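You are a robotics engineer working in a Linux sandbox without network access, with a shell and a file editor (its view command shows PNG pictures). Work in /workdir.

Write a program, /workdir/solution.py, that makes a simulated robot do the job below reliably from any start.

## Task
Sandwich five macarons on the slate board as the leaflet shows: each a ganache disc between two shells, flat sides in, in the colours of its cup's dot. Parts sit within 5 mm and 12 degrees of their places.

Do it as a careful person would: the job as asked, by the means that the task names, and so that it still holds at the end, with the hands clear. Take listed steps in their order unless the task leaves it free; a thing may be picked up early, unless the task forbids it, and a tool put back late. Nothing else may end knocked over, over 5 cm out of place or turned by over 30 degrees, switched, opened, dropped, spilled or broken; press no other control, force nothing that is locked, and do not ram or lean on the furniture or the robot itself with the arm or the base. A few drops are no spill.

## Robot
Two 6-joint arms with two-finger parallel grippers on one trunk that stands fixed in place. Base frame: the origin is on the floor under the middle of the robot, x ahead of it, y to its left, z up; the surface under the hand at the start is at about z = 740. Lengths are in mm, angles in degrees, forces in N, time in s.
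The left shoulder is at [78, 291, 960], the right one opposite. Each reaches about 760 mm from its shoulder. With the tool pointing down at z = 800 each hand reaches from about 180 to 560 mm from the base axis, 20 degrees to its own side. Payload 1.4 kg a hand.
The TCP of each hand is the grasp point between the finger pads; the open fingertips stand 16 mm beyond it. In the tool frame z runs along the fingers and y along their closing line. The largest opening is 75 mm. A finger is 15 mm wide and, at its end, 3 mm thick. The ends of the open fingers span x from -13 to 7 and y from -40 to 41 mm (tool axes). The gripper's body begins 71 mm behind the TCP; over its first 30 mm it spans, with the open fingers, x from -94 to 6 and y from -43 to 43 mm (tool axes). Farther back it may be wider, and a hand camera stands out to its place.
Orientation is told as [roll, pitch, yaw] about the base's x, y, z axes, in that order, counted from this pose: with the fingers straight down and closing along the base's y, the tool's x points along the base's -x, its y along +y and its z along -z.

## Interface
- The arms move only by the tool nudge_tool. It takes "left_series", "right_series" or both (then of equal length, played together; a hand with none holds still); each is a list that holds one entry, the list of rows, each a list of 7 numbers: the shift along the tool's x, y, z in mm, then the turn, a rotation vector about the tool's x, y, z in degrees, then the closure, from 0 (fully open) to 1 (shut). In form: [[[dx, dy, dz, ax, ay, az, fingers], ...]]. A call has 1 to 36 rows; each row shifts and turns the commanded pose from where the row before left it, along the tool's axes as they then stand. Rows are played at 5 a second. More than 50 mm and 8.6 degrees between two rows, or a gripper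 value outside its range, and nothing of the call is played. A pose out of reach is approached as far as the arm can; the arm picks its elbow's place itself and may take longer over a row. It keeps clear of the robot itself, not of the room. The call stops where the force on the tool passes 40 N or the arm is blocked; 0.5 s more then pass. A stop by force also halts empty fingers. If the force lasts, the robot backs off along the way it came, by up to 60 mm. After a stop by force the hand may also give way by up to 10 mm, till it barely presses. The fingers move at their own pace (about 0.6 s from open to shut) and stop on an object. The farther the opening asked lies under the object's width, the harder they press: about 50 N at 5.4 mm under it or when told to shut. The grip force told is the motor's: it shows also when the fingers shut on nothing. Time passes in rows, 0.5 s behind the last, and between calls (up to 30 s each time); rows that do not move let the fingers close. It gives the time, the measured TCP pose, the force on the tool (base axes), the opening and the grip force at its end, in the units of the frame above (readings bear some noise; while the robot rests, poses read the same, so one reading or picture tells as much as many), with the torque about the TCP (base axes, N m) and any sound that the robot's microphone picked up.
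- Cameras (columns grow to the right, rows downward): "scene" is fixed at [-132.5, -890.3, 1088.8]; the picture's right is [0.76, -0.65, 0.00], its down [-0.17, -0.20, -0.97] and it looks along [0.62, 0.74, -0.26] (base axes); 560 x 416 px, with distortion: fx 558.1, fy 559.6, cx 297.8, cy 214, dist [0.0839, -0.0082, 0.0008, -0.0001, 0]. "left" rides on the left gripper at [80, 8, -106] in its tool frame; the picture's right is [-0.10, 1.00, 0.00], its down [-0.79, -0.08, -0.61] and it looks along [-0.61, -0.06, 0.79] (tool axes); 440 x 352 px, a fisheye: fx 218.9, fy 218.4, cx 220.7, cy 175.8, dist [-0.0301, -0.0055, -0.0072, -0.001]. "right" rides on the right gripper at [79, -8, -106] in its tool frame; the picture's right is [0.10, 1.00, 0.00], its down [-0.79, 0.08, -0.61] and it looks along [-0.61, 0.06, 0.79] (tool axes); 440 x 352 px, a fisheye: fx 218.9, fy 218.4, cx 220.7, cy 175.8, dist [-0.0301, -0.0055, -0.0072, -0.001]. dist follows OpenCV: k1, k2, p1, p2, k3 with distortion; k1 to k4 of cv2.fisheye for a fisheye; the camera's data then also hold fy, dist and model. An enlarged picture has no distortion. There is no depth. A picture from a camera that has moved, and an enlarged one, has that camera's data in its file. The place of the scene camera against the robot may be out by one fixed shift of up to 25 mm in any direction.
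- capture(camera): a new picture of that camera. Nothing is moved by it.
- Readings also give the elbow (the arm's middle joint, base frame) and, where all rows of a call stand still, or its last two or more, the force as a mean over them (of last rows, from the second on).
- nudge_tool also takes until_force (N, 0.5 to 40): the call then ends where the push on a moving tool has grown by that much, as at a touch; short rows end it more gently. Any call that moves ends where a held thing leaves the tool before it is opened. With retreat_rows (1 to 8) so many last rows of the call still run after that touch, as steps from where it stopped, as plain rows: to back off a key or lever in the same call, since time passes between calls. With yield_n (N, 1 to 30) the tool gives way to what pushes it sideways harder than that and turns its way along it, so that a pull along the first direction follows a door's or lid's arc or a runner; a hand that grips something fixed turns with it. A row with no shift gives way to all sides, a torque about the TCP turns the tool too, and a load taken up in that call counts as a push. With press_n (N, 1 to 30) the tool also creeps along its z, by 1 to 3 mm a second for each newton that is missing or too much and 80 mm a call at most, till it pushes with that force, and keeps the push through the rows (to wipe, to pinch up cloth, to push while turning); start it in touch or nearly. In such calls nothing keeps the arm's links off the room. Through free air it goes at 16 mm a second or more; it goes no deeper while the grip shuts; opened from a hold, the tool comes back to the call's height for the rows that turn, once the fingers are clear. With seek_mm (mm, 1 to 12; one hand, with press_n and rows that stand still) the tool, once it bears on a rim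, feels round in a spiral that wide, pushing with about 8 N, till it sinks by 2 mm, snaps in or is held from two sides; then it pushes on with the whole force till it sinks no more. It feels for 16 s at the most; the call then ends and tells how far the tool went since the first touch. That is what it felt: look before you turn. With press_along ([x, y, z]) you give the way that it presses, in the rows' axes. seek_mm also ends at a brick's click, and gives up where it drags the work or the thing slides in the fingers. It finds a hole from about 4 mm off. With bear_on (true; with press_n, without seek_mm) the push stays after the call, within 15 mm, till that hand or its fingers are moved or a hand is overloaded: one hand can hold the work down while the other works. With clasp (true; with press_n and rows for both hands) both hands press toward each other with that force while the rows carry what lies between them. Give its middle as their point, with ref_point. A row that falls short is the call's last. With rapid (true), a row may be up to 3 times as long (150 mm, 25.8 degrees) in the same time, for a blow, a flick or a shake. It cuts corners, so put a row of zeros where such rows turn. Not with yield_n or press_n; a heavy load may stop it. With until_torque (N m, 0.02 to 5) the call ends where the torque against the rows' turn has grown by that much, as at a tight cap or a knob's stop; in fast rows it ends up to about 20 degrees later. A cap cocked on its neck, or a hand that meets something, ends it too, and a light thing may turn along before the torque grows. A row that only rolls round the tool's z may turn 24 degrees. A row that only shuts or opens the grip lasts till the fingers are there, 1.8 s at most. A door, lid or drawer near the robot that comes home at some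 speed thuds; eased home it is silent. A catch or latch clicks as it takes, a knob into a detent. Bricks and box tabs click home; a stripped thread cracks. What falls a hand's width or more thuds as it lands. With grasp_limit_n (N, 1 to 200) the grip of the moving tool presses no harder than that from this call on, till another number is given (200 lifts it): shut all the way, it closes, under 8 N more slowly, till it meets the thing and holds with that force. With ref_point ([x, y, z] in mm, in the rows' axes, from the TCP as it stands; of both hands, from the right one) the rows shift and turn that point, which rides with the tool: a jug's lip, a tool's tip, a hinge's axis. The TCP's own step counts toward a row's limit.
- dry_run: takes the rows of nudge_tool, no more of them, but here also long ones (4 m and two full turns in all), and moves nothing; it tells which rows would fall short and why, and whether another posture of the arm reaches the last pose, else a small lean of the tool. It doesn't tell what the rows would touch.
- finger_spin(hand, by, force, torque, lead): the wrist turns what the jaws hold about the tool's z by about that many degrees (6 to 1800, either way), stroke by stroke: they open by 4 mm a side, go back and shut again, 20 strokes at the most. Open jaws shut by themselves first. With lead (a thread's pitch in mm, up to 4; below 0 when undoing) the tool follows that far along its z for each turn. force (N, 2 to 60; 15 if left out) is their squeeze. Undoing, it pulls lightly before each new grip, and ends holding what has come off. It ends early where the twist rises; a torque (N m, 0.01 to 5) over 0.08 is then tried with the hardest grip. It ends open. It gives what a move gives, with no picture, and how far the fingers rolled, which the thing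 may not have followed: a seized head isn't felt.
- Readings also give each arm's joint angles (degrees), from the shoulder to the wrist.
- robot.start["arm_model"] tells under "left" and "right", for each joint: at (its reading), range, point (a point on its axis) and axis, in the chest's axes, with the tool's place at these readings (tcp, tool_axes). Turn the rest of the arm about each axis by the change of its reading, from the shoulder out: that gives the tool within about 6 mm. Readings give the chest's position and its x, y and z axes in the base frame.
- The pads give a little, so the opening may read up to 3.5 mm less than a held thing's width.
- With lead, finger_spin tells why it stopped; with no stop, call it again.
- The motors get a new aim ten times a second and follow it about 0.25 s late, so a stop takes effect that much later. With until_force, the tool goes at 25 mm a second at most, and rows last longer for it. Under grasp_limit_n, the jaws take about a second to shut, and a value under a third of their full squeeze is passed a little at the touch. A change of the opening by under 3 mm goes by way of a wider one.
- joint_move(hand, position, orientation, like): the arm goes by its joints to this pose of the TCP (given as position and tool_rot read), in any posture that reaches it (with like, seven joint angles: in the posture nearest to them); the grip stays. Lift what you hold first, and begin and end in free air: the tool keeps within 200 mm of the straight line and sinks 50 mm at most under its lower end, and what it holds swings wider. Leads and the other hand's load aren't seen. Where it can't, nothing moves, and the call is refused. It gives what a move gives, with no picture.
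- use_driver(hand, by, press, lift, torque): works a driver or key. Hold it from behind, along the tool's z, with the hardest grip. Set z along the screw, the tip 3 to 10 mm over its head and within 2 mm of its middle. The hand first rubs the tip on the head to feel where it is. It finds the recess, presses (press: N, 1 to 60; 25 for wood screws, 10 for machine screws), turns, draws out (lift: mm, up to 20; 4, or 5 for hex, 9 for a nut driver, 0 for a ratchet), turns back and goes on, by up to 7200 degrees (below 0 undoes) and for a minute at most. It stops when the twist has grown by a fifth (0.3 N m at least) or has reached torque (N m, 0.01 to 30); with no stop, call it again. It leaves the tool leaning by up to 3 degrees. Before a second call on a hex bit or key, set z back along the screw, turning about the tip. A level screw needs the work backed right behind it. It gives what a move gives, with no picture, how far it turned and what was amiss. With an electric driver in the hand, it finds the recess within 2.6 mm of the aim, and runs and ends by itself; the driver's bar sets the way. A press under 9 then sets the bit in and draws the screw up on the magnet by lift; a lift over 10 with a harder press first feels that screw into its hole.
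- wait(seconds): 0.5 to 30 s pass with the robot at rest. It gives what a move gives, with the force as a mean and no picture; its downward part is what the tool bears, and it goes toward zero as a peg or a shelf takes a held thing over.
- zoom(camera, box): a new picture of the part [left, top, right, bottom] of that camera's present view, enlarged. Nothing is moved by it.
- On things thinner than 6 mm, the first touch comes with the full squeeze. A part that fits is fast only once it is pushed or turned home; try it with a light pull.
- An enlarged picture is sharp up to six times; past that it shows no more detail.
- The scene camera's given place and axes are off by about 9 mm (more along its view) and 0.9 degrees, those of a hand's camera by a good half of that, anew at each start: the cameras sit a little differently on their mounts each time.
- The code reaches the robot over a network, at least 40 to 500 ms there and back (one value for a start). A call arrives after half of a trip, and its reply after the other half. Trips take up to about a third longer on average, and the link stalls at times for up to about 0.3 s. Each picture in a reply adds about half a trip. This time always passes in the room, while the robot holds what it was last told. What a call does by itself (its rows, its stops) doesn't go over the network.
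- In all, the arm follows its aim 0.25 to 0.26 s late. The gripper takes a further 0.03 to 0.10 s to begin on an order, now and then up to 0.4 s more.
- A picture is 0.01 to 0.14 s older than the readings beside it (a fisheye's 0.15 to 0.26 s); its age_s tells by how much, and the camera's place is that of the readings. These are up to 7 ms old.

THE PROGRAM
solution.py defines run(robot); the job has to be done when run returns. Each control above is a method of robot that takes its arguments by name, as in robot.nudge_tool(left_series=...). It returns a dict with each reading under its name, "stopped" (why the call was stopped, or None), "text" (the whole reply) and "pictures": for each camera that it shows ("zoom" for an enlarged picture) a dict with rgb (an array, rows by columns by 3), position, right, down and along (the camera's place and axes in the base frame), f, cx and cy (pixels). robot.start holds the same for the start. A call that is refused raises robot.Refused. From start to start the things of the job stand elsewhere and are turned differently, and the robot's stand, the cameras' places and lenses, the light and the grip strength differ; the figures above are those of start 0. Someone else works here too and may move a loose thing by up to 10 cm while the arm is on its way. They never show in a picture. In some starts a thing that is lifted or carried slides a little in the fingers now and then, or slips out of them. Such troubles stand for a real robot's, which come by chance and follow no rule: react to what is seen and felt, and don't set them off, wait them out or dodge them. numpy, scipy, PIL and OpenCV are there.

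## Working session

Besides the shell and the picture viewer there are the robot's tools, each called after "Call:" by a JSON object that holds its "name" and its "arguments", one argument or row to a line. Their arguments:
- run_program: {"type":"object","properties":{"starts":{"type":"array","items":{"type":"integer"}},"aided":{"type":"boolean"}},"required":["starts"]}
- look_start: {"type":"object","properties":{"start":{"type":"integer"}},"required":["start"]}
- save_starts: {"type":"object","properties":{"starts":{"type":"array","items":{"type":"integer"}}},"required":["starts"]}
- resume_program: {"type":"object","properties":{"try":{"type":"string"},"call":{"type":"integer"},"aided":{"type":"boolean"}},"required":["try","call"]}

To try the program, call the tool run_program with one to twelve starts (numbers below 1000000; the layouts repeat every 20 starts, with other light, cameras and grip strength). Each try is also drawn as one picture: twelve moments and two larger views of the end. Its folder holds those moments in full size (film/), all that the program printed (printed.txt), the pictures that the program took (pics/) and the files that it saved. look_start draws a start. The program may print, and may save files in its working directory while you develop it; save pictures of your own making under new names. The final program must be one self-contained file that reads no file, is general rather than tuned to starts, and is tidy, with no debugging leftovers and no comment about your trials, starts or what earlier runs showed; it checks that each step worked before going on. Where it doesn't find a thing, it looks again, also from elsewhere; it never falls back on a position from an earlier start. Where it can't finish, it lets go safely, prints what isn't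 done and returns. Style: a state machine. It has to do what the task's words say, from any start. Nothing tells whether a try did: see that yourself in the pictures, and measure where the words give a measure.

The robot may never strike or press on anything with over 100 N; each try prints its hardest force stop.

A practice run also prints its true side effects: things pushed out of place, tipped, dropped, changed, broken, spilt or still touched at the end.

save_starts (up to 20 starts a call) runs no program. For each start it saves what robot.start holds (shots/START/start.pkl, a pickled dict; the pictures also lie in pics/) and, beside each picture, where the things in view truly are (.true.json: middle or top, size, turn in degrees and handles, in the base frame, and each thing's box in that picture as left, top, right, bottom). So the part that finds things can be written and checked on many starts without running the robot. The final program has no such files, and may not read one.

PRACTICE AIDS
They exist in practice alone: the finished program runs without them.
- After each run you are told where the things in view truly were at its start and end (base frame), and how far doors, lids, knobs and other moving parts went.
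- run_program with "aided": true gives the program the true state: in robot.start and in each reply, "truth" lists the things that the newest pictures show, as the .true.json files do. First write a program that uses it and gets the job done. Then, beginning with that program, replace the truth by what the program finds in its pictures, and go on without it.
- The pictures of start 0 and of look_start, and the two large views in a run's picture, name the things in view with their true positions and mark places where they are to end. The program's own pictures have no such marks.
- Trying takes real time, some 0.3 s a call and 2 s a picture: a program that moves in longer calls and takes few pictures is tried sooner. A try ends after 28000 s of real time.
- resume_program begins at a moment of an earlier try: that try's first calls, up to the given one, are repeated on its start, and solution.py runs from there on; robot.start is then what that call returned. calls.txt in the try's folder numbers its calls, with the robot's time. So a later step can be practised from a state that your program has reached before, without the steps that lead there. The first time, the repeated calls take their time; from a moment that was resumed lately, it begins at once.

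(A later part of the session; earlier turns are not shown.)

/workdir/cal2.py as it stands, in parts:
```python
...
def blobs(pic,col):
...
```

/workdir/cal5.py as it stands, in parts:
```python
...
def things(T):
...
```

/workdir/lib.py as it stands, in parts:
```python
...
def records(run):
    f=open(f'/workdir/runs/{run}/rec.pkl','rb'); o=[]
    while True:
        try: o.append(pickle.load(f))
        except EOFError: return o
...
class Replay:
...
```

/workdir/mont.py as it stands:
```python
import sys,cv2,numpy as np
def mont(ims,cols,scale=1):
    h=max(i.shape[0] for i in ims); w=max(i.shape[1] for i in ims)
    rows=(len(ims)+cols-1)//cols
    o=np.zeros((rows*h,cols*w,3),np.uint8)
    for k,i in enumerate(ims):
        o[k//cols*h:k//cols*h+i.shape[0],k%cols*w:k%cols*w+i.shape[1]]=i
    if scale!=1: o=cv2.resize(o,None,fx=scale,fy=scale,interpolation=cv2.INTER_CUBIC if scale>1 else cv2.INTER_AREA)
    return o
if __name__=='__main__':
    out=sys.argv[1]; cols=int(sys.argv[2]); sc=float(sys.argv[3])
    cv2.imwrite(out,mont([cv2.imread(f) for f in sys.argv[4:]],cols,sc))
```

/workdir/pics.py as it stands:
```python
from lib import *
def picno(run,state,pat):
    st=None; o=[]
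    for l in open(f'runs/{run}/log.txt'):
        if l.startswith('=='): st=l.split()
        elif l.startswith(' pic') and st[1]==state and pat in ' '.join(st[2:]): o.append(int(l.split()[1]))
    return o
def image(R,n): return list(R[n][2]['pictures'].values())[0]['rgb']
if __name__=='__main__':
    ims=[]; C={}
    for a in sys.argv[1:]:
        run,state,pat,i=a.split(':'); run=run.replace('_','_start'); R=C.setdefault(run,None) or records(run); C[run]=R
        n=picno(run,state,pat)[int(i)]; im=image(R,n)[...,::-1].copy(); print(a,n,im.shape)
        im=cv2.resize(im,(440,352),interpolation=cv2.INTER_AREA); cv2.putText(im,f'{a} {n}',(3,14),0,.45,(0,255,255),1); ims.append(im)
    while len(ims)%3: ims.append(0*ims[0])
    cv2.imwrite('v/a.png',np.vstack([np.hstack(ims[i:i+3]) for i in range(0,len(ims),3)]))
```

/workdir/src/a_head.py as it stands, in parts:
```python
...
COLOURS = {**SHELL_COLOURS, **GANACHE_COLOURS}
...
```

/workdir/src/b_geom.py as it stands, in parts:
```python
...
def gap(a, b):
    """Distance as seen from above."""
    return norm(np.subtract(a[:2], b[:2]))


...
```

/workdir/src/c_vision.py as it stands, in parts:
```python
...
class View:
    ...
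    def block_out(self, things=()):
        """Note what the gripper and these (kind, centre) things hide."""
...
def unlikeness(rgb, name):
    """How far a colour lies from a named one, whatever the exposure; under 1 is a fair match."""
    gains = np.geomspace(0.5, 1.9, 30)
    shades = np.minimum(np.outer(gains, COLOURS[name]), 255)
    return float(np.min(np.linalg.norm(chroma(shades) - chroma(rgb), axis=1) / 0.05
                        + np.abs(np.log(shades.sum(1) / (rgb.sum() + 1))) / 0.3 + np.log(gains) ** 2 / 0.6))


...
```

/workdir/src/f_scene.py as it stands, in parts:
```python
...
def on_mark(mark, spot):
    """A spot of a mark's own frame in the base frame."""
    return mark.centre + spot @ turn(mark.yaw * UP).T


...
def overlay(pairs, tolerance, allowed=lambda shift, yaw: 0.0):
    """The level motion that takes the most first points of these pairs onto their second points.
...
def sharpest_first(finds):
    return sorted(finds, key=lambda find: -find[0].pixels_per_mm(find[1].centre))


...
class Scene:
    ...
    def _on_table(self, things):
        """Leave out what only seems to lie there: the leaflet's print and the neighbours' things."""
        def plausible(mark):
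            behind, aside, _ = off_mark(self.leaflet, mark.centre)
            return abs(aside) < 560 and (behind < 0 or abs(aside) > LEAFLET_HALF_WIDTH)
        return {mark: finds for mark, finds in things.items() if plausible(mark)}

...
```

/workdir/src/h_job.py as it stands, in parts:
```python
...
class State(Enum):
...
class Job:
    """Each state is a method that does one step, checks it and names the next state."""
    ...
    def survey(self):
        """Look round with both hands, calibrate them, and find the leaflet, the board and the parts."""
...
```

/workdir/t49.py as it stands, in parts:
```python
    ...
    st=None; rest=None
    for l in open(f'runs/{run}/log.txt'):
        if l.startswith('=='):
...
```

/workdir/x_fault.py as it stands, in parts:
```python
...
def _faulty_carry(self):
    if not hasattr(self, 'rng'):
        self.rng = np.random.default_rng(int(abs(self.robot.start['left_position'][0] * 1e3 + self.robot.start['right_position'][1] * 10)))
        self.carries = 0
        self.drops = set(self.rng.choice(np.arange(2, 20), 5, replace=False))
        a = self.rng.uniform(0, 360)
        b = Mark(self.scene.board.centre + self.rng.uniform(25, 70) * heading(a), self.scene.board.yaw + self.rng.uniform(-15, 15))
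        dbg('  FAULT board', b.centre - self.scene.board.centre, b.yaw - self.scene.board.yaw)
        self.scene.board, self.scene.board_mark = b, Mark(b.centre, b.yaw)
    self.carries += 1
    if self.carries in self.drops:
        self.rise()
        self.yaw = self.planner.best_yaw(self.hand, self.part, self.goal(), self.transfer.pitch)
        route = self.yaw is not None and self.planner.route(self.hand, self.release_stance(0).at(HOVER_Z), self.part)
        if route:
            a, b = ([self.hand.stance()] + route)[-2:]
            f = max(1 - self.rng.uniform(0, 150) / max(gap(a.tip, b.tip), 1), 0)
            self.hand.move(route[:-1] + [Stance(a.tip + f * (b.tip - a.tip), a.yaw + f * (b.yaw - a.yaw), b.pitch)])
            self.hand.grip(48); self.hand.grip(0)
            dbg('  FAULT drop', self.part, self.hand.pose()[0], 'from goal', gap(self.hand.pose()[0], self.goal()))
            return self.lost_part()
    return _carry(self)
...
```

```bash
cd /workdir; cat > t50.py <<'EOF'
from lib import *
np.set_printoptions(precision=0)
for run in sys.argv[1:]:
    R=records(run); L=open(f'runs/{run}/log.txt').read().splitlines(); print('--',run)
    for i,l in enumerate(L):
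        if 'FAULT drop' in l or 'thing left' in l:
            col=l.split()[2] if 'FAULT' in l else [x for x in L[:i] if x.startswith('==')][-1].split()[2]
            n=next(int(x.split()[1]) for x in L[i:] if x.startswith(' pic'))
            seq=[]
            for x in L[i+1:]:
                if x.startswith('=='):
                    if x.split()[2]!=col and seq and x.split()[1]!='CHOOSE': break
                    seq.append(x.split()[1][:6].lower())
                elif x.startswith(' pic') and seq[-1].startswith('seek'): seq[-1]+='.'
            print(n,l.strip()[:70].replace('FAULT drop ',''),[(t['centre'],t['tilt']) for t in R[n][2]['truth'] if t['name'].startswith(col)],' '.join(seq[:9]))
EOF
python3 t50.py $(ls runs | grep ^017_) | sed 's/\.0\b//g' | cut -c1-250; grep -c "== SEEK_BOARD" runs/017_*/log.txt; awk '/^==/{s=$0} s~/yellow/' runs/017_start13/log.txt | grep -E "^== (APP|SWAP|CHECK|SEEK)|check|obs|find" | cut -c1-70 | head -40; grep "find yellow" runs/017_start13/log.txt
```

```text
-- 017_start0
104 blue lower shell [ 360.9 -223.5  804.2] from goal 143.84812 [([361, -221, 761], 171), ([388, 169, 749], 0)] seek_p. choose approa grasp carry aim close_ set_do releas
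155 brown lower shell [491.9  92.8 806.1] from goal 114.2162753 [([499, 85, 749], 180), ([589, 150, 749], 0)] seek_p. choose approa grasp carry aim close_ set_do releas
284 yellow upper shell [ 404.7 -154.1  805.8] from goal 25.7677 [([414, -178, 759], 180), ([465, -63, 745], 180)] seek_p. choose approa swap choose
355 blue upper shell [ 357.9 -302.3  809.3] from goal 64.467988 [([356, -368, 759], 180), ([348, -296, 771], 41)] seek_p............ choose
392 purple upper shell [312.5 110.1 804.9] from goal 1.98878765 [([395, -241, 759], 180), ([318, 108, 749], 0)] seek_p. choose approa grasp carry aim close_ set_do releas
-- 017_start11
57 green lower shell [402.6 -80.9 856.7] from goal 23.56762663 [([389, -81, 764], 180), ([488, 207, 749], 0)] seek_p. choose approa seek_p. choose approa grasp carry aim
157 brown lower shell [465.5 144.2 804. ] from goal 109.9320038 [([458, 141, 749], 180), ([555, 196, 749], 0)] seek_p. choose approa grasp carry aim close_ set_do releas
211 chocolate ganache [388.5 -82.3 805.8] from goal 17.98015265 [([380, -89, 764], 18)] seek_p............ choose
249 mango ganache [ 389.8 -202.2  804.4] from goal 74.279813858 [([321, -205, 744], 180)] seek_p. choose approa grasp carry aim close_ set_do close_
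339 raspberry ganache [ 471.9 -460.3  806.4] from goal 140.4550 [([459, -465, 748], 0)] seek_p. choose approa grasp carry aim close_ set_do releas
-- 017_start13
78 purple lower shell [346.9  24.9 804.8] from goal 147.760507 [([353, 29, 769], 174), ([356, 288, 749], 0)] seek_p............ choose
116 brown lower shell [ 351.1 -172.8  805.4] from goal 16.17653 [([356, -173, 762], 165), ([490, 280, 749], 0)] seek_p. choose approa grasp carry seek_p. choose approa grasp
131 move r 4 {} t 224.4 F [0.2, 0.2, -0.8] w 26.6 0 stopped in row 3 (ri [([356, -180, 760], 174), ([490, 280, 749], 0)] seek_p. choose approa grasp carry aim close_ set_do releas
131 brown lower shell [ 354.8 -188.1  798. ] from goal 1.793379 [([356, -180, 760], 174), ([490, 280, 749], 0)] seek_p. choose approa grasp carry aim close_ set_do releas
185 yellow lower shell [286.2  73.2 806.4] from goal 145.675911 [([268, 57, 745], 0), ([222, 297, 749], 0)] seek_p. choose approa swap choose approa swap choose approa
383 brown upper shell [ 354.6 -175.2  805.8] from goal 12.96643 [([355, -183, 759], 180), ([368, -157, 771], 44)] seek_p............ choose
-- 017_start3
57 blue lower shell [435.9 -76.9 856.1] from goal 26.807448897 [([423, -79, 764], 175), ([459, 170, 749], 0)] seek_p. choose approa grasp carry aim close_ set_do close_
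228 brown lower shell [435.  -59.1 806.4] from goal 59.78785123 [([374, -46, 745], 180), ([673, 190, 749], 0)] seek_p. choose approa grasp carry aim close_ set_do releas
340 raspberry ganache [ 451.7 -182.4  807.2] from goal 130.8611 [([500, -174, 744], 180)] seek_p. choose approa grasp carry seek_p. choose approa grasp
354 raspberry ganache [ 474.2 -117.6  807. ] from goal 70.98274 [([470, -114, 758], 180)] seek_p. choose approa grasp carry seek_p. choose approa grasp
368 raspberry ganache [ 476.4 -115.9  804.8] from goal 70.64383 [([473, -117, 758], 180)] seek_p. choose approa grasp carry aim close_ set_do releas
-- 017_start6
58 blue lower shell [317.7 -71.7 856.3] from goal 72.314012065 [([337, -84, 759], 180), ([409, 147, 749], 0)] seek_p. choose approa grasp carry aim close_ set_do releas
92 yellow lower shell [ 307.5 -220.9  807.7] from goal 7.98429 [([329, -231, 761], 171), ([342, 143, 749], 0)] seek_p............ choose approa seek_p............ choose approa seek_p............ choose approa
275 green lower shell [365.6  96.  801.2] from goal 26.04559325 [([390, 85, 749], 180), ([543, 156, 749], 0)] seek_p. choose approa grasp carry aim seek_b. carry aim
318 yellow lower shell [ 306.8 -220.1  807.2] from goal 7.81528 [([330, -232, 761], 172), ([342, 143, 749], 0)] seek_p............ choose approa grasp carry aim close_ set_do releas
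376 brown lower shell [453.3  98.4 806.8] from goal 62.63004401 [([479, 84, 749], 180), ([610, 161, 749], 0)] seek_p. choose approa grasp carry aim close_ set_do releas
-- 017_start8
86 yellow lower shell [294.5  25.4 805.4] from goal 108.138621 [([285, 44, 745], 180), ([276, 237, 749], 0)] seek_p. choose approa grasp carry aim close_ set_do releas
runs/017_start0/log.txt:1
runs/017_start11/log.txt:1
runs/017_start13/log.txt:1
runs/017_start3/log.txt:1
runs/017_start6/log.txt:3
runs/017_start8/log.txt:7
== APPROACH yellow lower shell
  obs ['yell 1.0', 'yelu -1.0', 'bluu -1.0'] 3 drift [0.8 0.1 0.1] z [
  obs ['yell 1.0', 'yelu -1.0'] 2 drift [0.1 0.1 0.1] z [0.4 1.3]
== SEEK_PART yellow lower shell
  obs ['brou -1.0'] 6 drift [-0.1  0.2 -0.6] z [-2.8  4.3  4.5  0.8  3
  find yellow lower shell [267.7  54.7   0. ] 1.47 0.04
== APPROACH yellow lower shell
  obs ['yell -1.0', 'greu -0.5', 'puru -1.0'] 5 drift [ 0.1 -0.5 -0.1]
  obs ['yell -1.0', 'puru -1.0'] 3 drift [-1.1  0.7  0. ] z [-3.5  0.8
== SWAP yellow lower shell
== APPROACH yellow lower shell
  obs ['yell -0.4', 'bluu -1.0'] 2 drift [ 0.1 -0.4 -0.2] z [-2.9  1.5
  obs ['yell -1.0', 'bluu -1.0'] 2 drift [-0.  -0.8 -0.1] z [-2.4  1.4
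== SWAP yellow lower shell
== APPROACH yellow lower shell
  obs ['yell -1.0', 'greu -0.5', 'puru -1.0'] 6 drift [ 0.3 -0.5  0. ]
  obs ['yell -1.0'] 2 drift [-0.8  0.7  0.2] z [-2.7 -0. ]
== SWAP yellow lower shell
== APPROACH yellow lower shell
  obs ['yell -0.0', 'greu -0.5', 'puru -1.0', 'bluu -1.0'] 4 drift [0.
  obs ['yell -1.0'] 1 drift [-0.3  0.8  0.4] z [-0.9]
== SWAP yellow lower shell
== APPROACH yellow lower shell
  obs ['yell -1.0', 'greu -0.5', 'puru -1.0'] 5 drift [-0.  -0.4 -0.2]
  obs ['yell -1.0'] 2 drift [0.2 0.  0.3] z [-2.3  0.1]
== SWAP yellow lower shell
== APPROACH yellow lower shell
  obs ['yell 0.2', 'greu -0.5', 'puru -1.0', 'bluu -1.0'] 4 drift [ 0.
  obs ['yell -0.4', 'puru -1.0'] 2 drift [-0.  -0.1  0. ] z [-0.9  0.6
  obs [] 8 drift [ 0.4 -0.1  0.2] z [ 1.   0.4  0.6 -0.1  0.5 -1.6 -0.
  obs [] 8 drift [-0.3  0.2  0.3] z [-1.1 -0.4  0.2 -0.2  0.6  0.2  0.
  obs [] 7 drift [ 0.1 -0.5  0.3] z [-2.3 -0.2  1.6 -0.  -0.1  0.2  0.
== CHECK yellow lower shell
  obs ['yell 0.6'] 9 drift [-0.6 -0.2 -0.7] z [ 1.7 -0.1  0.9 -0.9  1.
  check [-0.1 -0.4  0.2] 0.634440348427842 ('TRUE', (array([-0. , -1.6
== APPROACH yellow upper shell
  obs ['greu -0.5', 'yelu -1.0', 'puru -1.0'] 6 drift [ 0.3 -0.5  0.1]
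  obs ['yelu -1.0'] 2 drift [-0.1 -0.1 -0.1] z [1.3 0.1]
== APPROACH yellow upper shell
  obs ['yelu -1.0'] 8 drift [ 0.2  0.5 -0.7] z [ 2.1  3.9  2.   1.3  3
  find yellow lower shell [216.8 219.    0. ] 0.80 0.13
  find yellow upper shell [221.6 282.    0. ] 1.01 -0.20
  find yellow lower shell [267.7  54.7   0. ] 1.47 0.04Traceback (most recent call last):
  File "/workdir/t50.py", line 14, in <module>
    elif x.startswith(' pic') and seq[-1].startswith('seek'): seq[-1]+='.'
                                  ~~~^^^^
IndexError: list index out of range
```

```bash
cd /workdir; sed -i 's/and seq\[-1\].startswith/and seq and seq[-1].startswith/' t50.py; python3 t50.py 017_start8 | sed 's/\.0\b//g' | cut -c1-250; awk '/^==/{s=$0} s~/vanilla/' runs/017_start8/log.txt | grep -E "^==|check|obs|find|rests|pic" | cut -c1-110 | sed -n 10,50p; echo; awk '/^==/{s=$0} s~/green upper/' runs/017_start8/log.txt | grep -E "^==|board|obs|pic" | cut -c1-110 | sed -n 8,40p
```

```text
-- 017_start8
86 yellow lower shell [294.5  25.4 805.4] from goal 108.138621 [([285, 44, 745], 180), ([276, 237, 749], 0)] seek_p. choose approa grasp carry aim close_ set_do releas
203 move r 3 {'until_force': 12} t 307.2 F [-0.6, -1.6, 4.8] w 32.9 5 st [([228, -490, 748], 0)] releas check choose approa check choose
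222 chocolate ganache [ 286.7 -167.5  805.8] from goal 146.6378 [([285, -164, 758], 0)] seek_p. choose approa grasp carry aim close_ set_do releas
262 caramel ganache [ 358.7 -334.7  809.3] from goal 127.471165 [([357, -334, 744], 0)] seek_p. choose approa grasp choose approa grasp carry aim
320 vanilla ganache [ 320.4 -153.   803.9] from goal 11.3622525 [([324, -146, 768], 0)] seek_p............ choose
356 green upper shell [323.   28.7 805.1] from goal 60.57991826 [([282, -18, 759], 180), ([323, 24, 745], 0)] seek_p. choose approa grasp carry aim close_ set_do releas
  obs ['puru -1.0', 'bluu -1.0'] 17 drift [ 0.7  0.9 -0.4] z [ 0.5 -0.6 -4.3  8.4 -1.2  4.1 -3.7  5.7  2.2 10.
 pic 322 capture right
  obs [] 12 drift [-1.1  0.   0.2] z [12.8  4.   3.2  6.4 -0.2  8.6  5.5  4.3 -0.5  1.5  5.6  4.2]
 pic 324 capture right
  obs ['greu -1.0', 'brou -1.0'] 10 drift [0.1 0.2 0. ] z [-2.  -1.6 -7.   1.3 -4.2  3.8  3.5  6.3  2.5 -2.3]
 pic 326 capture right
  obs ['puru -1.0', 'brou -1.0', 'bluu -1.0'] 18 drift [-0.7  0.2  0.1] z [-0.6 -1.3 -0.1 -0.3  7.9 -3.9  2.9 
 pic 328 capture right
  obs ['greu -1.0', 'puru -1.0', 'bluu -1.0'] 14 drift [-0.2 -0.7  0.1] z [-8.2 -9.3 -5.7 -5.3 -3.6  0.4 -2.8 
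 pic 330 capture right
  obs ['bluu -1.0'] 16 drift [-0.3 -0.5  0. ] z [-2.1 -4.6 13.3 -1.5  4.4  1.7  7.1  2.5 11.3  3.6  5.7  2.9  
 pic 332 capture right
  obs ['yelu -1.0', 'brou -1.0'] 11 drift [-0.4  0.4 -0.3] z [-10.3   0.5   6.6  -2.5   3.   -3.6  12.8   4.6 
 pic 334 capture right
  obs ['yelu -1.0'] 1 drift [ 0.4 -0.3  0.1] z [-14.2]
 pic 336 capture right
  obs [] 0 drift [0. 0. 0.] z []
 pic 338 capture right
  obs ['greu -1.0', 'puru -1.0', 'brou -1.0', 'bluu -1.0'] 8 drift [-0.5 -0.2  0.1] z [-14.3 -11.3  -6.3  -7. 
 pic 341 capture left
  obs ['puru -1.0', 'bluu -1.0'] 8 drift [0.1 0.4 0.5] z [ 0.2  0.7 -0.8  3.8  2.5  4.4  7.  -3.2]
 pic 343 capture left
  obs ['greu -1.0', 'puru -1.0', 'brou -1.0'] 3 drift [ 0.9 -0.2  0.5] z [ 1.2  0.9 -4.3]
== CHOOSE vanilla ganache

== SEEK_PART green upper shell
 pic 356 capture left
  obs ['yelu -1.0', 'brou -1.0'] 8 drift [ 1.8 -0.6  0.2] z [-2.  -4.6 -7.4  2.6  1.3  4.4  1.3 -1.5]
  board 6 of 6 [-0.2  0.1 -0. ] [0.3 0.9 0.1]
== CHOOSE green upper shell
== APPROACH green upper shell
 pic 359 zoom right
  obs ['greu -1.0', 'puru -1.0', 'brou -1.0'] 4 drift [-0.3  0.2 -0.2] z [-0.  -5.2 -5.2 -0.3]
 pic 361 zoom right
  obs ['greu -1.0'] 3 drift [-0.   0.3 -0.1] z [ 0.5  1.2 -0.1]
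== GRASP green upper shell
== CARRY green upper shell
== AIM green upper shell
 pic 367 zoom right
  obs [] 4 drift [-0.1 -1.1 -0.1] z [-0.7  1.7  2.3  1.1]
  board 3 of 4 [-0.2  0.3  0.2] [0.8 0.1 0. ]
== CLOSE_IN green upper shell
 pic 369 zoom right
  obs [] 4 drift [ 0.1 -0.  -0.2] z [0.9 0.9 0.6 0.8]
  board 3 of 4 [-0.1 -0.1  0.1] [0.1 0.1 0. ]
== SET_DOWN green upper shell
 pic 372 zoom right
  obs [] 5 drift [-0.3  0.7 -0.2] z [1.5 1.1 0.7 0.5 0.2]
  board 4 of 5 [-0.1 -0.1  0.1] [0.1 0.1 0.1]
== RELEASE green upper shell
== CHECK green upper shell
 pic 375 zoom right
  obs ['greu -1.0', 'puru -1.0'] 6 drift [-0.4  1.  -0.5] z [-0.  -3.4  1.8  1.6  1.3  0.5]
  board 4 of 4 [0.3 0.1 0.2] [0.7 0.6 0.1]
== CHOOSE green upper shell
== CHECK green upper shell
 pic 454 zoom right
  obs ['greu -1.0', 'puru -1.0'] 4 drift [-0.6  0.3 -0.2] z [-0.4 -5.1  1.1  1.1]
```

```bash
cd /workdir; grep -B16 -A16 "thing left" runs/017_start8/log.txt | grep -v -E "obs|board" | cut -c1-130; grep -n -E "^== (SEEK_BOARD|INSPECT|TURN)" runs/017_start8/log.txt | head -20; python3 - <<'EOF'
from pics import *
ims=[]
for run,n in (('017_start8',320),('017_start6',92),('017_start11',211),('017_start0',355),('017_start13',78),('017_start13',383)):
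    R=records(run); im=image(R,n)[...,::-1].copy(); im=cv2.resize(im[10:230,80:360],(448,352),interpolation=cv2.INTER_CUBIC); cv2.putText(im,run+' '+str(n),(3,14),0,.45,(0,0,255),1); ims.append(im)
cv2.imwrite('v/a.png',np.vstack([np.hstack(ims[i:i+3]) for i in range(0,len(ims),3)]))
EOF
```

```text
 move r 2 {} t 303.9 F [1.4, 0.9, -1.0] w 38.4 12.9  
   to [306.1 -84.8 805. ] 41 15 miss [0.  1.3 0.7]
== AIM mango ganache
 pic 199 zoom right
  below [0.5 0.3 0.3] ('TRUE', (array([-0.3,  0.2, -0.7]), 180))
  held [-3.4  0.  -0.9] miss [-0.8  0.   0.3] 0.77 1.00 0
== CLOSE_IN mango ganache
 move r 4 {} t 305.6 F [0.7, 0.5, 0.0] w 38.4 13.6  
   to [305.9 -84.8 776.2] 41 15 miss [-1.8 -0.2  0.3]
 pic 201 zoom right
  held [-3.7 -0.  -1.3] miss [-1.3  0.3  1.7] 0.71 0.98 0
== SET_DOWN mango ganache
 move r 3 {'until_force': 12} t 307.2 F [-0.6, -1.6, 4.8] w 32.9 5.0 stopped in row 3 (right hand): the held thing left the tool; 
   to [305.2 -86.  770.3] 41 15 miss [-0.8 -1.1  2.4]
 pic 203 zoom right
  held [-4.   0.1 -1.1] miss [ 5.3 -0.5 -2.3] 0.43 0.92 0
  rests [ 0.6 -0.   1.4] by grip [-3.1 -3.1  5.5] ('TRUE', (array([ -75.3, -409.8,  -20.4]), 0))
== RELEASE mango ganache
 move r 2 {'grasp_limit_n': 10} t 308.7 F [-0.4, -0.2, 0.6] w 47.4 0.1  
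 move r 4 {} t 310.1 F [-0.8, 0.0, -1.3] w 47.4 0.0  
   to [303.3 -87.5 805. ] 41 14 miss [ 1.5  1.4 -1.6]
== CHECK mango ganache
 pic 206 zoom right
  check [-2.9 -2.6  0.5] -1.0 ('TRUE', (array([ -75.3, -409.8,  -20.4]), 0))
== CHOOSE mango ganache
103:== SEEK_BOARD purple lower shell
659:== SEEK_BOARD chocolate ganache
1243:== INSPECT yellow upper shell
1249:== SEEK_BOARD green upper shell
1272:== SEEK_BOARD green upper shell
1295:== SEEK_BOARD green upper shell
1344:== SEEK_BOARD green upper shell
1368:== SEEK_BOARD green upper shell
1371:== TURN_BACK green upper shell
1402:== INSPECT green upper shell
1564:== INSPECT yellow upper shell
1575:== INSPECT brown upper shell
1584:== INSPECT blue upper shell
```

View /workdir/v/a.png

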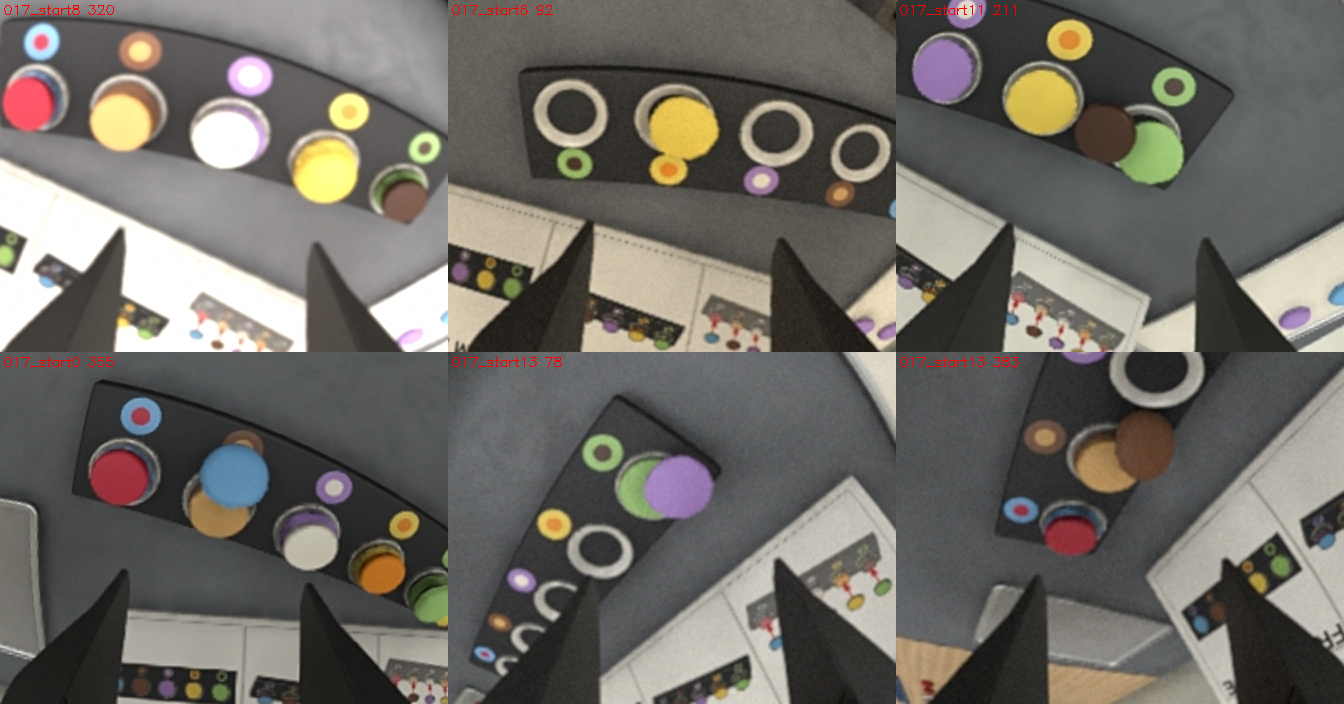

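```bash
cd /workdir; grep -n "  find" runs/017_start8/log.txt; awk '/^==/{s=$0} s~/mango/' runs/017_start8/log.txt | grep -v -E "^ move|board" | cut -c1-130 | head -24; python3 - <<'EOF'
from pics import *
run='017_start8'; R=records(run); ims=[]
ns=picno(run,'APPROACH','mango')[:2]+picno(run,'SEEK_PART','mango')[:2]+[199,206]
for n in ns[:6]:
    im=image(R,n)[...,::-1].copy(); im=cv2.resize(im,(440,352)); cv2.putText(im,str(n),(3,14),0,.45,(0,0,255),1); ims.append(im)
while len(ims)%3: ims.append(0*ims[0])
cv2.imwrite('v/a.png',np.vstack([np.hstack(ims[i:i+3]) for i in range(0,len(ims),3)]))
EOF
```

```text
60:  find green lower shell [476.2 145.2   0. ] 0.70 1.00
61:  find yellow lower shell [274.4 168.2   0. ] 0.76 0.43
62:  find purple lower shell [409.  153.3   0. ] 0.55 1.00
63:  find brown lower shell [544.2 137.    0. ] 0.69 1.00
64:  find blue lower shell [341.9 161.1   0. ] 0.88 1.00
65:  find chocolate ganache [ 307.3 -550.7    0. ] 1.04 -0.65
66:  find mango ganache [281.3 233.7   0. ] 2.16 -0.30
67:  find vanilla ganache [ 238.6 -551.7    0. ] 1.18 -0.20
68:  find caramel ganache [ 375.9 -481.1    0. ] 1.40 -1.00
69:  find raspberry ganache [ 306.8 -481.7    0. ] 1.38 -0.30
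70:  find green upper shell [481.7 212.5   0. ] 0.69 -1.00
71:  find yellow upper shell [ 236.7 -495.6    0. ] 1.52 -0.03
72:  find purple upper shell [415.  219.9   0. ] 0.76 -1.00
73:  find brown upper shell [549.9 205.4   0. ] 0.84 -0.76
74:  find blue upper shell [348.3 227.5   0. ] 0.87 -0.24
205:  find yellow lower shell [289.9  41.7   0. ] 1.72 0.25
443:  find mango ganache [281.2 236.6   0. ] 2.70 -0.27
602:  find chocolate ganache [ 292.2 -165.2    0. ] 2.33 0.00
715:  find caramel ganache [ 358.1 -334.8    0. ] 2.05 0.00
965:  find green upper shell [323.9  25.4   0. ] 1.50 -0.28
== APPROACH mango ganache
   to [279.2 231.5 805. ] -48 15 miss [-2.1  3.2  3.9]
 pic 166 zoom left
  obs ['greu -1.0', 'puru -1.0', 'brou -1.0', 'bluu -1.0'] 6 drift [-0.3  0.3  0.1] z [-0.5  0.6 -3.   1.   4.8  5.2]
== SEEK_PART mango ganache
   to [281.8 228.6 855. ] -18 10 miss [-1.1 -0.6  0.1]
 pic 168 capture left
  obs ['greu -1.0', 'puru -1.0', 'brou -1.0', 'bluu -1.0'] 11 drift [0.2 0.  0.9] z [-1.3 -0.7 -7.8  0.2 -2.1  0.3  1.   1.8  6.3 
  find mango ganache [281.2 236.6   0. ] 2.70 -0.27
== CHOOSE mango ganache
  plan mango ganache right 25.0 None 1.6384421591523455
   to [203. 505. 965.] 55 0 miss [-0.4  0.3 -1.8]
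== APPROACH mango ganache
   to [280.5 233.9 805. ] 68 25 miss [-0.5 -0.   0.2]
 pic 171 zoom right
  obs ['mang -1.0', 'bluu -1.0'] 2 drift [-0.2 -0.3 -0.6] z [7.2 1.2]
   to [280.8 232.6 758.9] 68 25 miss [ 1.2 -0.2 -1.5]
 pic 173 zoom right
  obs ['mang -1.0', 'bluu -1.0'] 2 drift [-1.1  0.7 -0.6] z [1.8 0.5]
== GRASP mango ganache
   to [281.1 230.5 752.5] 68 25 miss [-1.1 -1.  -3.1]
   to [281.1 230.5 748.5] 68 25 miss [-0.1  0.6  1.7]
== CARRY mango ganache
   to [280.6 231.6 805. ] 68 25 miss [0.1 1.  3.6]
```

View /workdir/v/a.png

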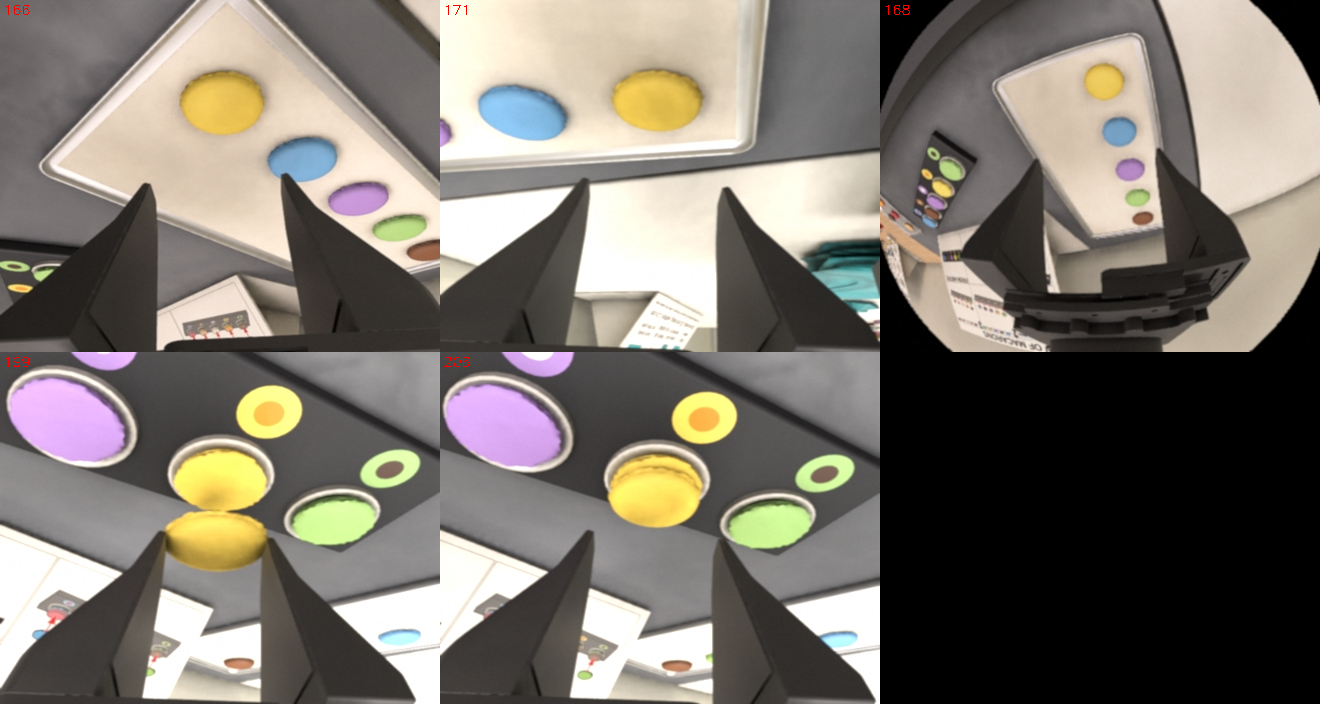

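```bash
cd /workdir; cat > t51.py <<'EOF'
# replays surveys and stores what find_parts sees
from lib import *
import lib,os
class Stop(Exception): pass
for run in sys.argv[1:]:
    if os.path.exists(f'ds/sv_{run}.pkl'): continue
    R=records(run); rob=Replay(R); job=Job(rob)
    def fp(things,wanted):
        truth={}
        for r in R[:rob.n+1]:
            for t in r[2].get('truth') or []:
                if t['size'][0]<50: truth['ganache' if 'ganache' in t['name'] else 'lower' if t['tilt']>90 else 'upper',t['name'].split()[0]]=np.array(t['centre'],float)
        vs={id(v):v for f in things.values() for v,_ in f}
        for v in vs.values(): v.rgb=v.rgb.astype(np.uint8); v.cover=None; v.sightings=[]
        pickle.dump((job.scene,things,truth),open(f'ds/sv_{run}.pkl','wb')); raise Stop
    job.scene.find_parts=fp
    try:
        while job.survey() is State.SURVEY: pass
    except Stop: pass
    except Exception as e: print(run,'ERR',repr(e))
EOF
sed -i 's/pickle.dump((job.scene,things,truth)/del job.scene.find_parts; pickle.dump((job.scene,things,truth)/' t51.py
(python3 t51.py $(ls runs | grep -E '^01[57]_') > /tmp/d1.txt 2>&1 &); time python3 t51.py $(ls runs | grep -E '^01[26]_'); sleep 10; cat /tmp/d1.txt; ls ds | grep -c sv_
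```

```text
36
real	4m11.590s
user	4m7.152s
sys	0m1.591s
```

```bash
cd /workdir; cat > t52.py <<'EOF'
# evidence per disc in the recorded surveys
from lib import *
import lib
def load(pat='*'):
    for f in sorted(glob.glob(f'/workdir/ds/sv_{pat}.pkl')):
        scene,things,truth=pickle.load(open(f,'rb'))
        for v in {id(v):v for fs in things.values() for v,_ in fs}.values(): v.rgb=v.rgb.astype(np.float32); v.block_out()
        discs=[m for m,fs in scene._on_table(things).items() if fs[0][1].sort=='disc']
        P=[(c,m.centre) for c in truth.values() for m in discs if gap(c,m.centre)<60]
        M=overlay(P,8)[0]
        yield f.split('sv_')[1][:-4],scene,things,{k:on_mark(M,c) for k,c in truth.items()}
if __name__=='__main__':
    W={}
    for run,scene,things,truth in load():
        for (k,n),c in truth.items():
            ms=[(m,fs) for m,fs in things.items() if fs[0][1].sort=='disc' and gap(m.centre,c)<20]
            if not ms: print(run,k,n,'not gathered'); continue
            m,fs=max(ms,key=lambda x:len(x[1])); blobs=[b for _,b in sharpest_first(fs)[:5]]
            u={r:np.mean([unlikeness(b.colour,r) for b in blobs]) for r in COLOURS}; rival=min((r for r in u if r!=n),key=u.get)
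            W.setdefault((k=='ganache',n),[]).append((np.median([b.width for b in blobs]),u[n],u[rival]-u[n]))
            if u[rival]-u[n]<0: print(run,k,n,'%.1f vs %s %.1f'%(u[n],rival,u[rival]),'w %.1f'%W[k=='ganache',n][-1][0],len(fs),[b.colour.round() for b in blobs[:2]])
    for k in sorted(W): a=np.array(W[k]); print(k,'width %.1f±%.1f [%.1f %.1f]'%(a[:,0].mean(),a[:,0].std(),a[:,0].min(),a[:,0].max()),'unlike %.1f max %.1f'%(a[:,1].mean(),a[:,1].max()),'margin %.1f min %.1f'%(a[:,2].mean(),a[:,2].min()))
EOF
python3 t52.py
```

```text
012_start13 ganache chocolate 0.8 vs brown 0.7 w 38.1 6 [array([76., 51., 39.], dtype=float32), array([74., 50., 38.], dtype=float32)]
012_start6 ganache chocolate 0.9 vs brown 0.6 w 38.9 6 [array([77., 54., 38.], dtype=float32), array([76., 52., 38.], dtype=float32)]
012_start8 ganache mango 2.0 vs caramel 0.6 w 40.5 3 [array([255., 236., 158.], dtype=float32), array([255., 210., 107.], dtype=float32)]
015_start1 ganache chocolate 0.8 vs brown 0.4 w 39.4 5 [array([100.,  69.,  51.], dtype=float32), array([93., 64., 47.], dtype=float32)]
015_start12 ganache chocolate 0.7 vs brown 0.5 w 38.6 6 [array([97., 67., 52.], dtype=float32), array([87., 61., 46.], dtype=float32)]
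017_start6 ganache chocolate 0.9 vs brown 0.6 w 39.0 6 [array([79., 54., 39.], dtype=float32), array([77., 52., 38.], dtype=float32)]
017_start8 ganache mango 2.0 vs caramel 0.6 w 40.7 3 [array([255., 237., 163.], dtype=float32), array([255., 210., 106.], dtype=float32)]
(False, 'blue') width 39.7±0.4 [39.0 40.5] unlike 0.3 max 0.5 margin 2.5 min 2.0
(False, 'brown') width 39.5±0.6 [37.5 41.2] unlike 0.3 max 0.5 margin 0.7 min 0.1
(False, 'green') width 40.7±1.0 [38.9 42.4] unlike 0.3 max 0.4 margin 2.1 min 1.6
(False, 'purple') width 39.8±0.6 [38.6 41.9] unlike 0.3 max 0.6 margin 2.0 min 1.4
(False, 'yellow') width 40.6±0.9 [38.9 43.0] unlike 0.3 max 0.7 margin 0.7 min 0.4
(True, 'caramel') width 39.5±0.4 [38.6 40.4] unlike 0.4 max 0.8 margin 0.9 min 0.5
(True, 'chocolate') width 37.3±1.3 [33.0 39.4] unlike 0.4 max 0.9 margin 0.6 min -0.3
(True, 'mango') width 40.1±0.4 [38.9 40.9] unlike 0.7 max 2.0 margin 1.3 min -1.4
(True, 'raspberry') width 38.6±0.6 [36.7 39.3] unlike 0.5 max 0.8 margin 3.4 min 2.5
(True, 'vanilla') width 39.2±0.6 [36.8 40.0] unlike 0.2 max 0.6 margin 1.2 min 0.7
```

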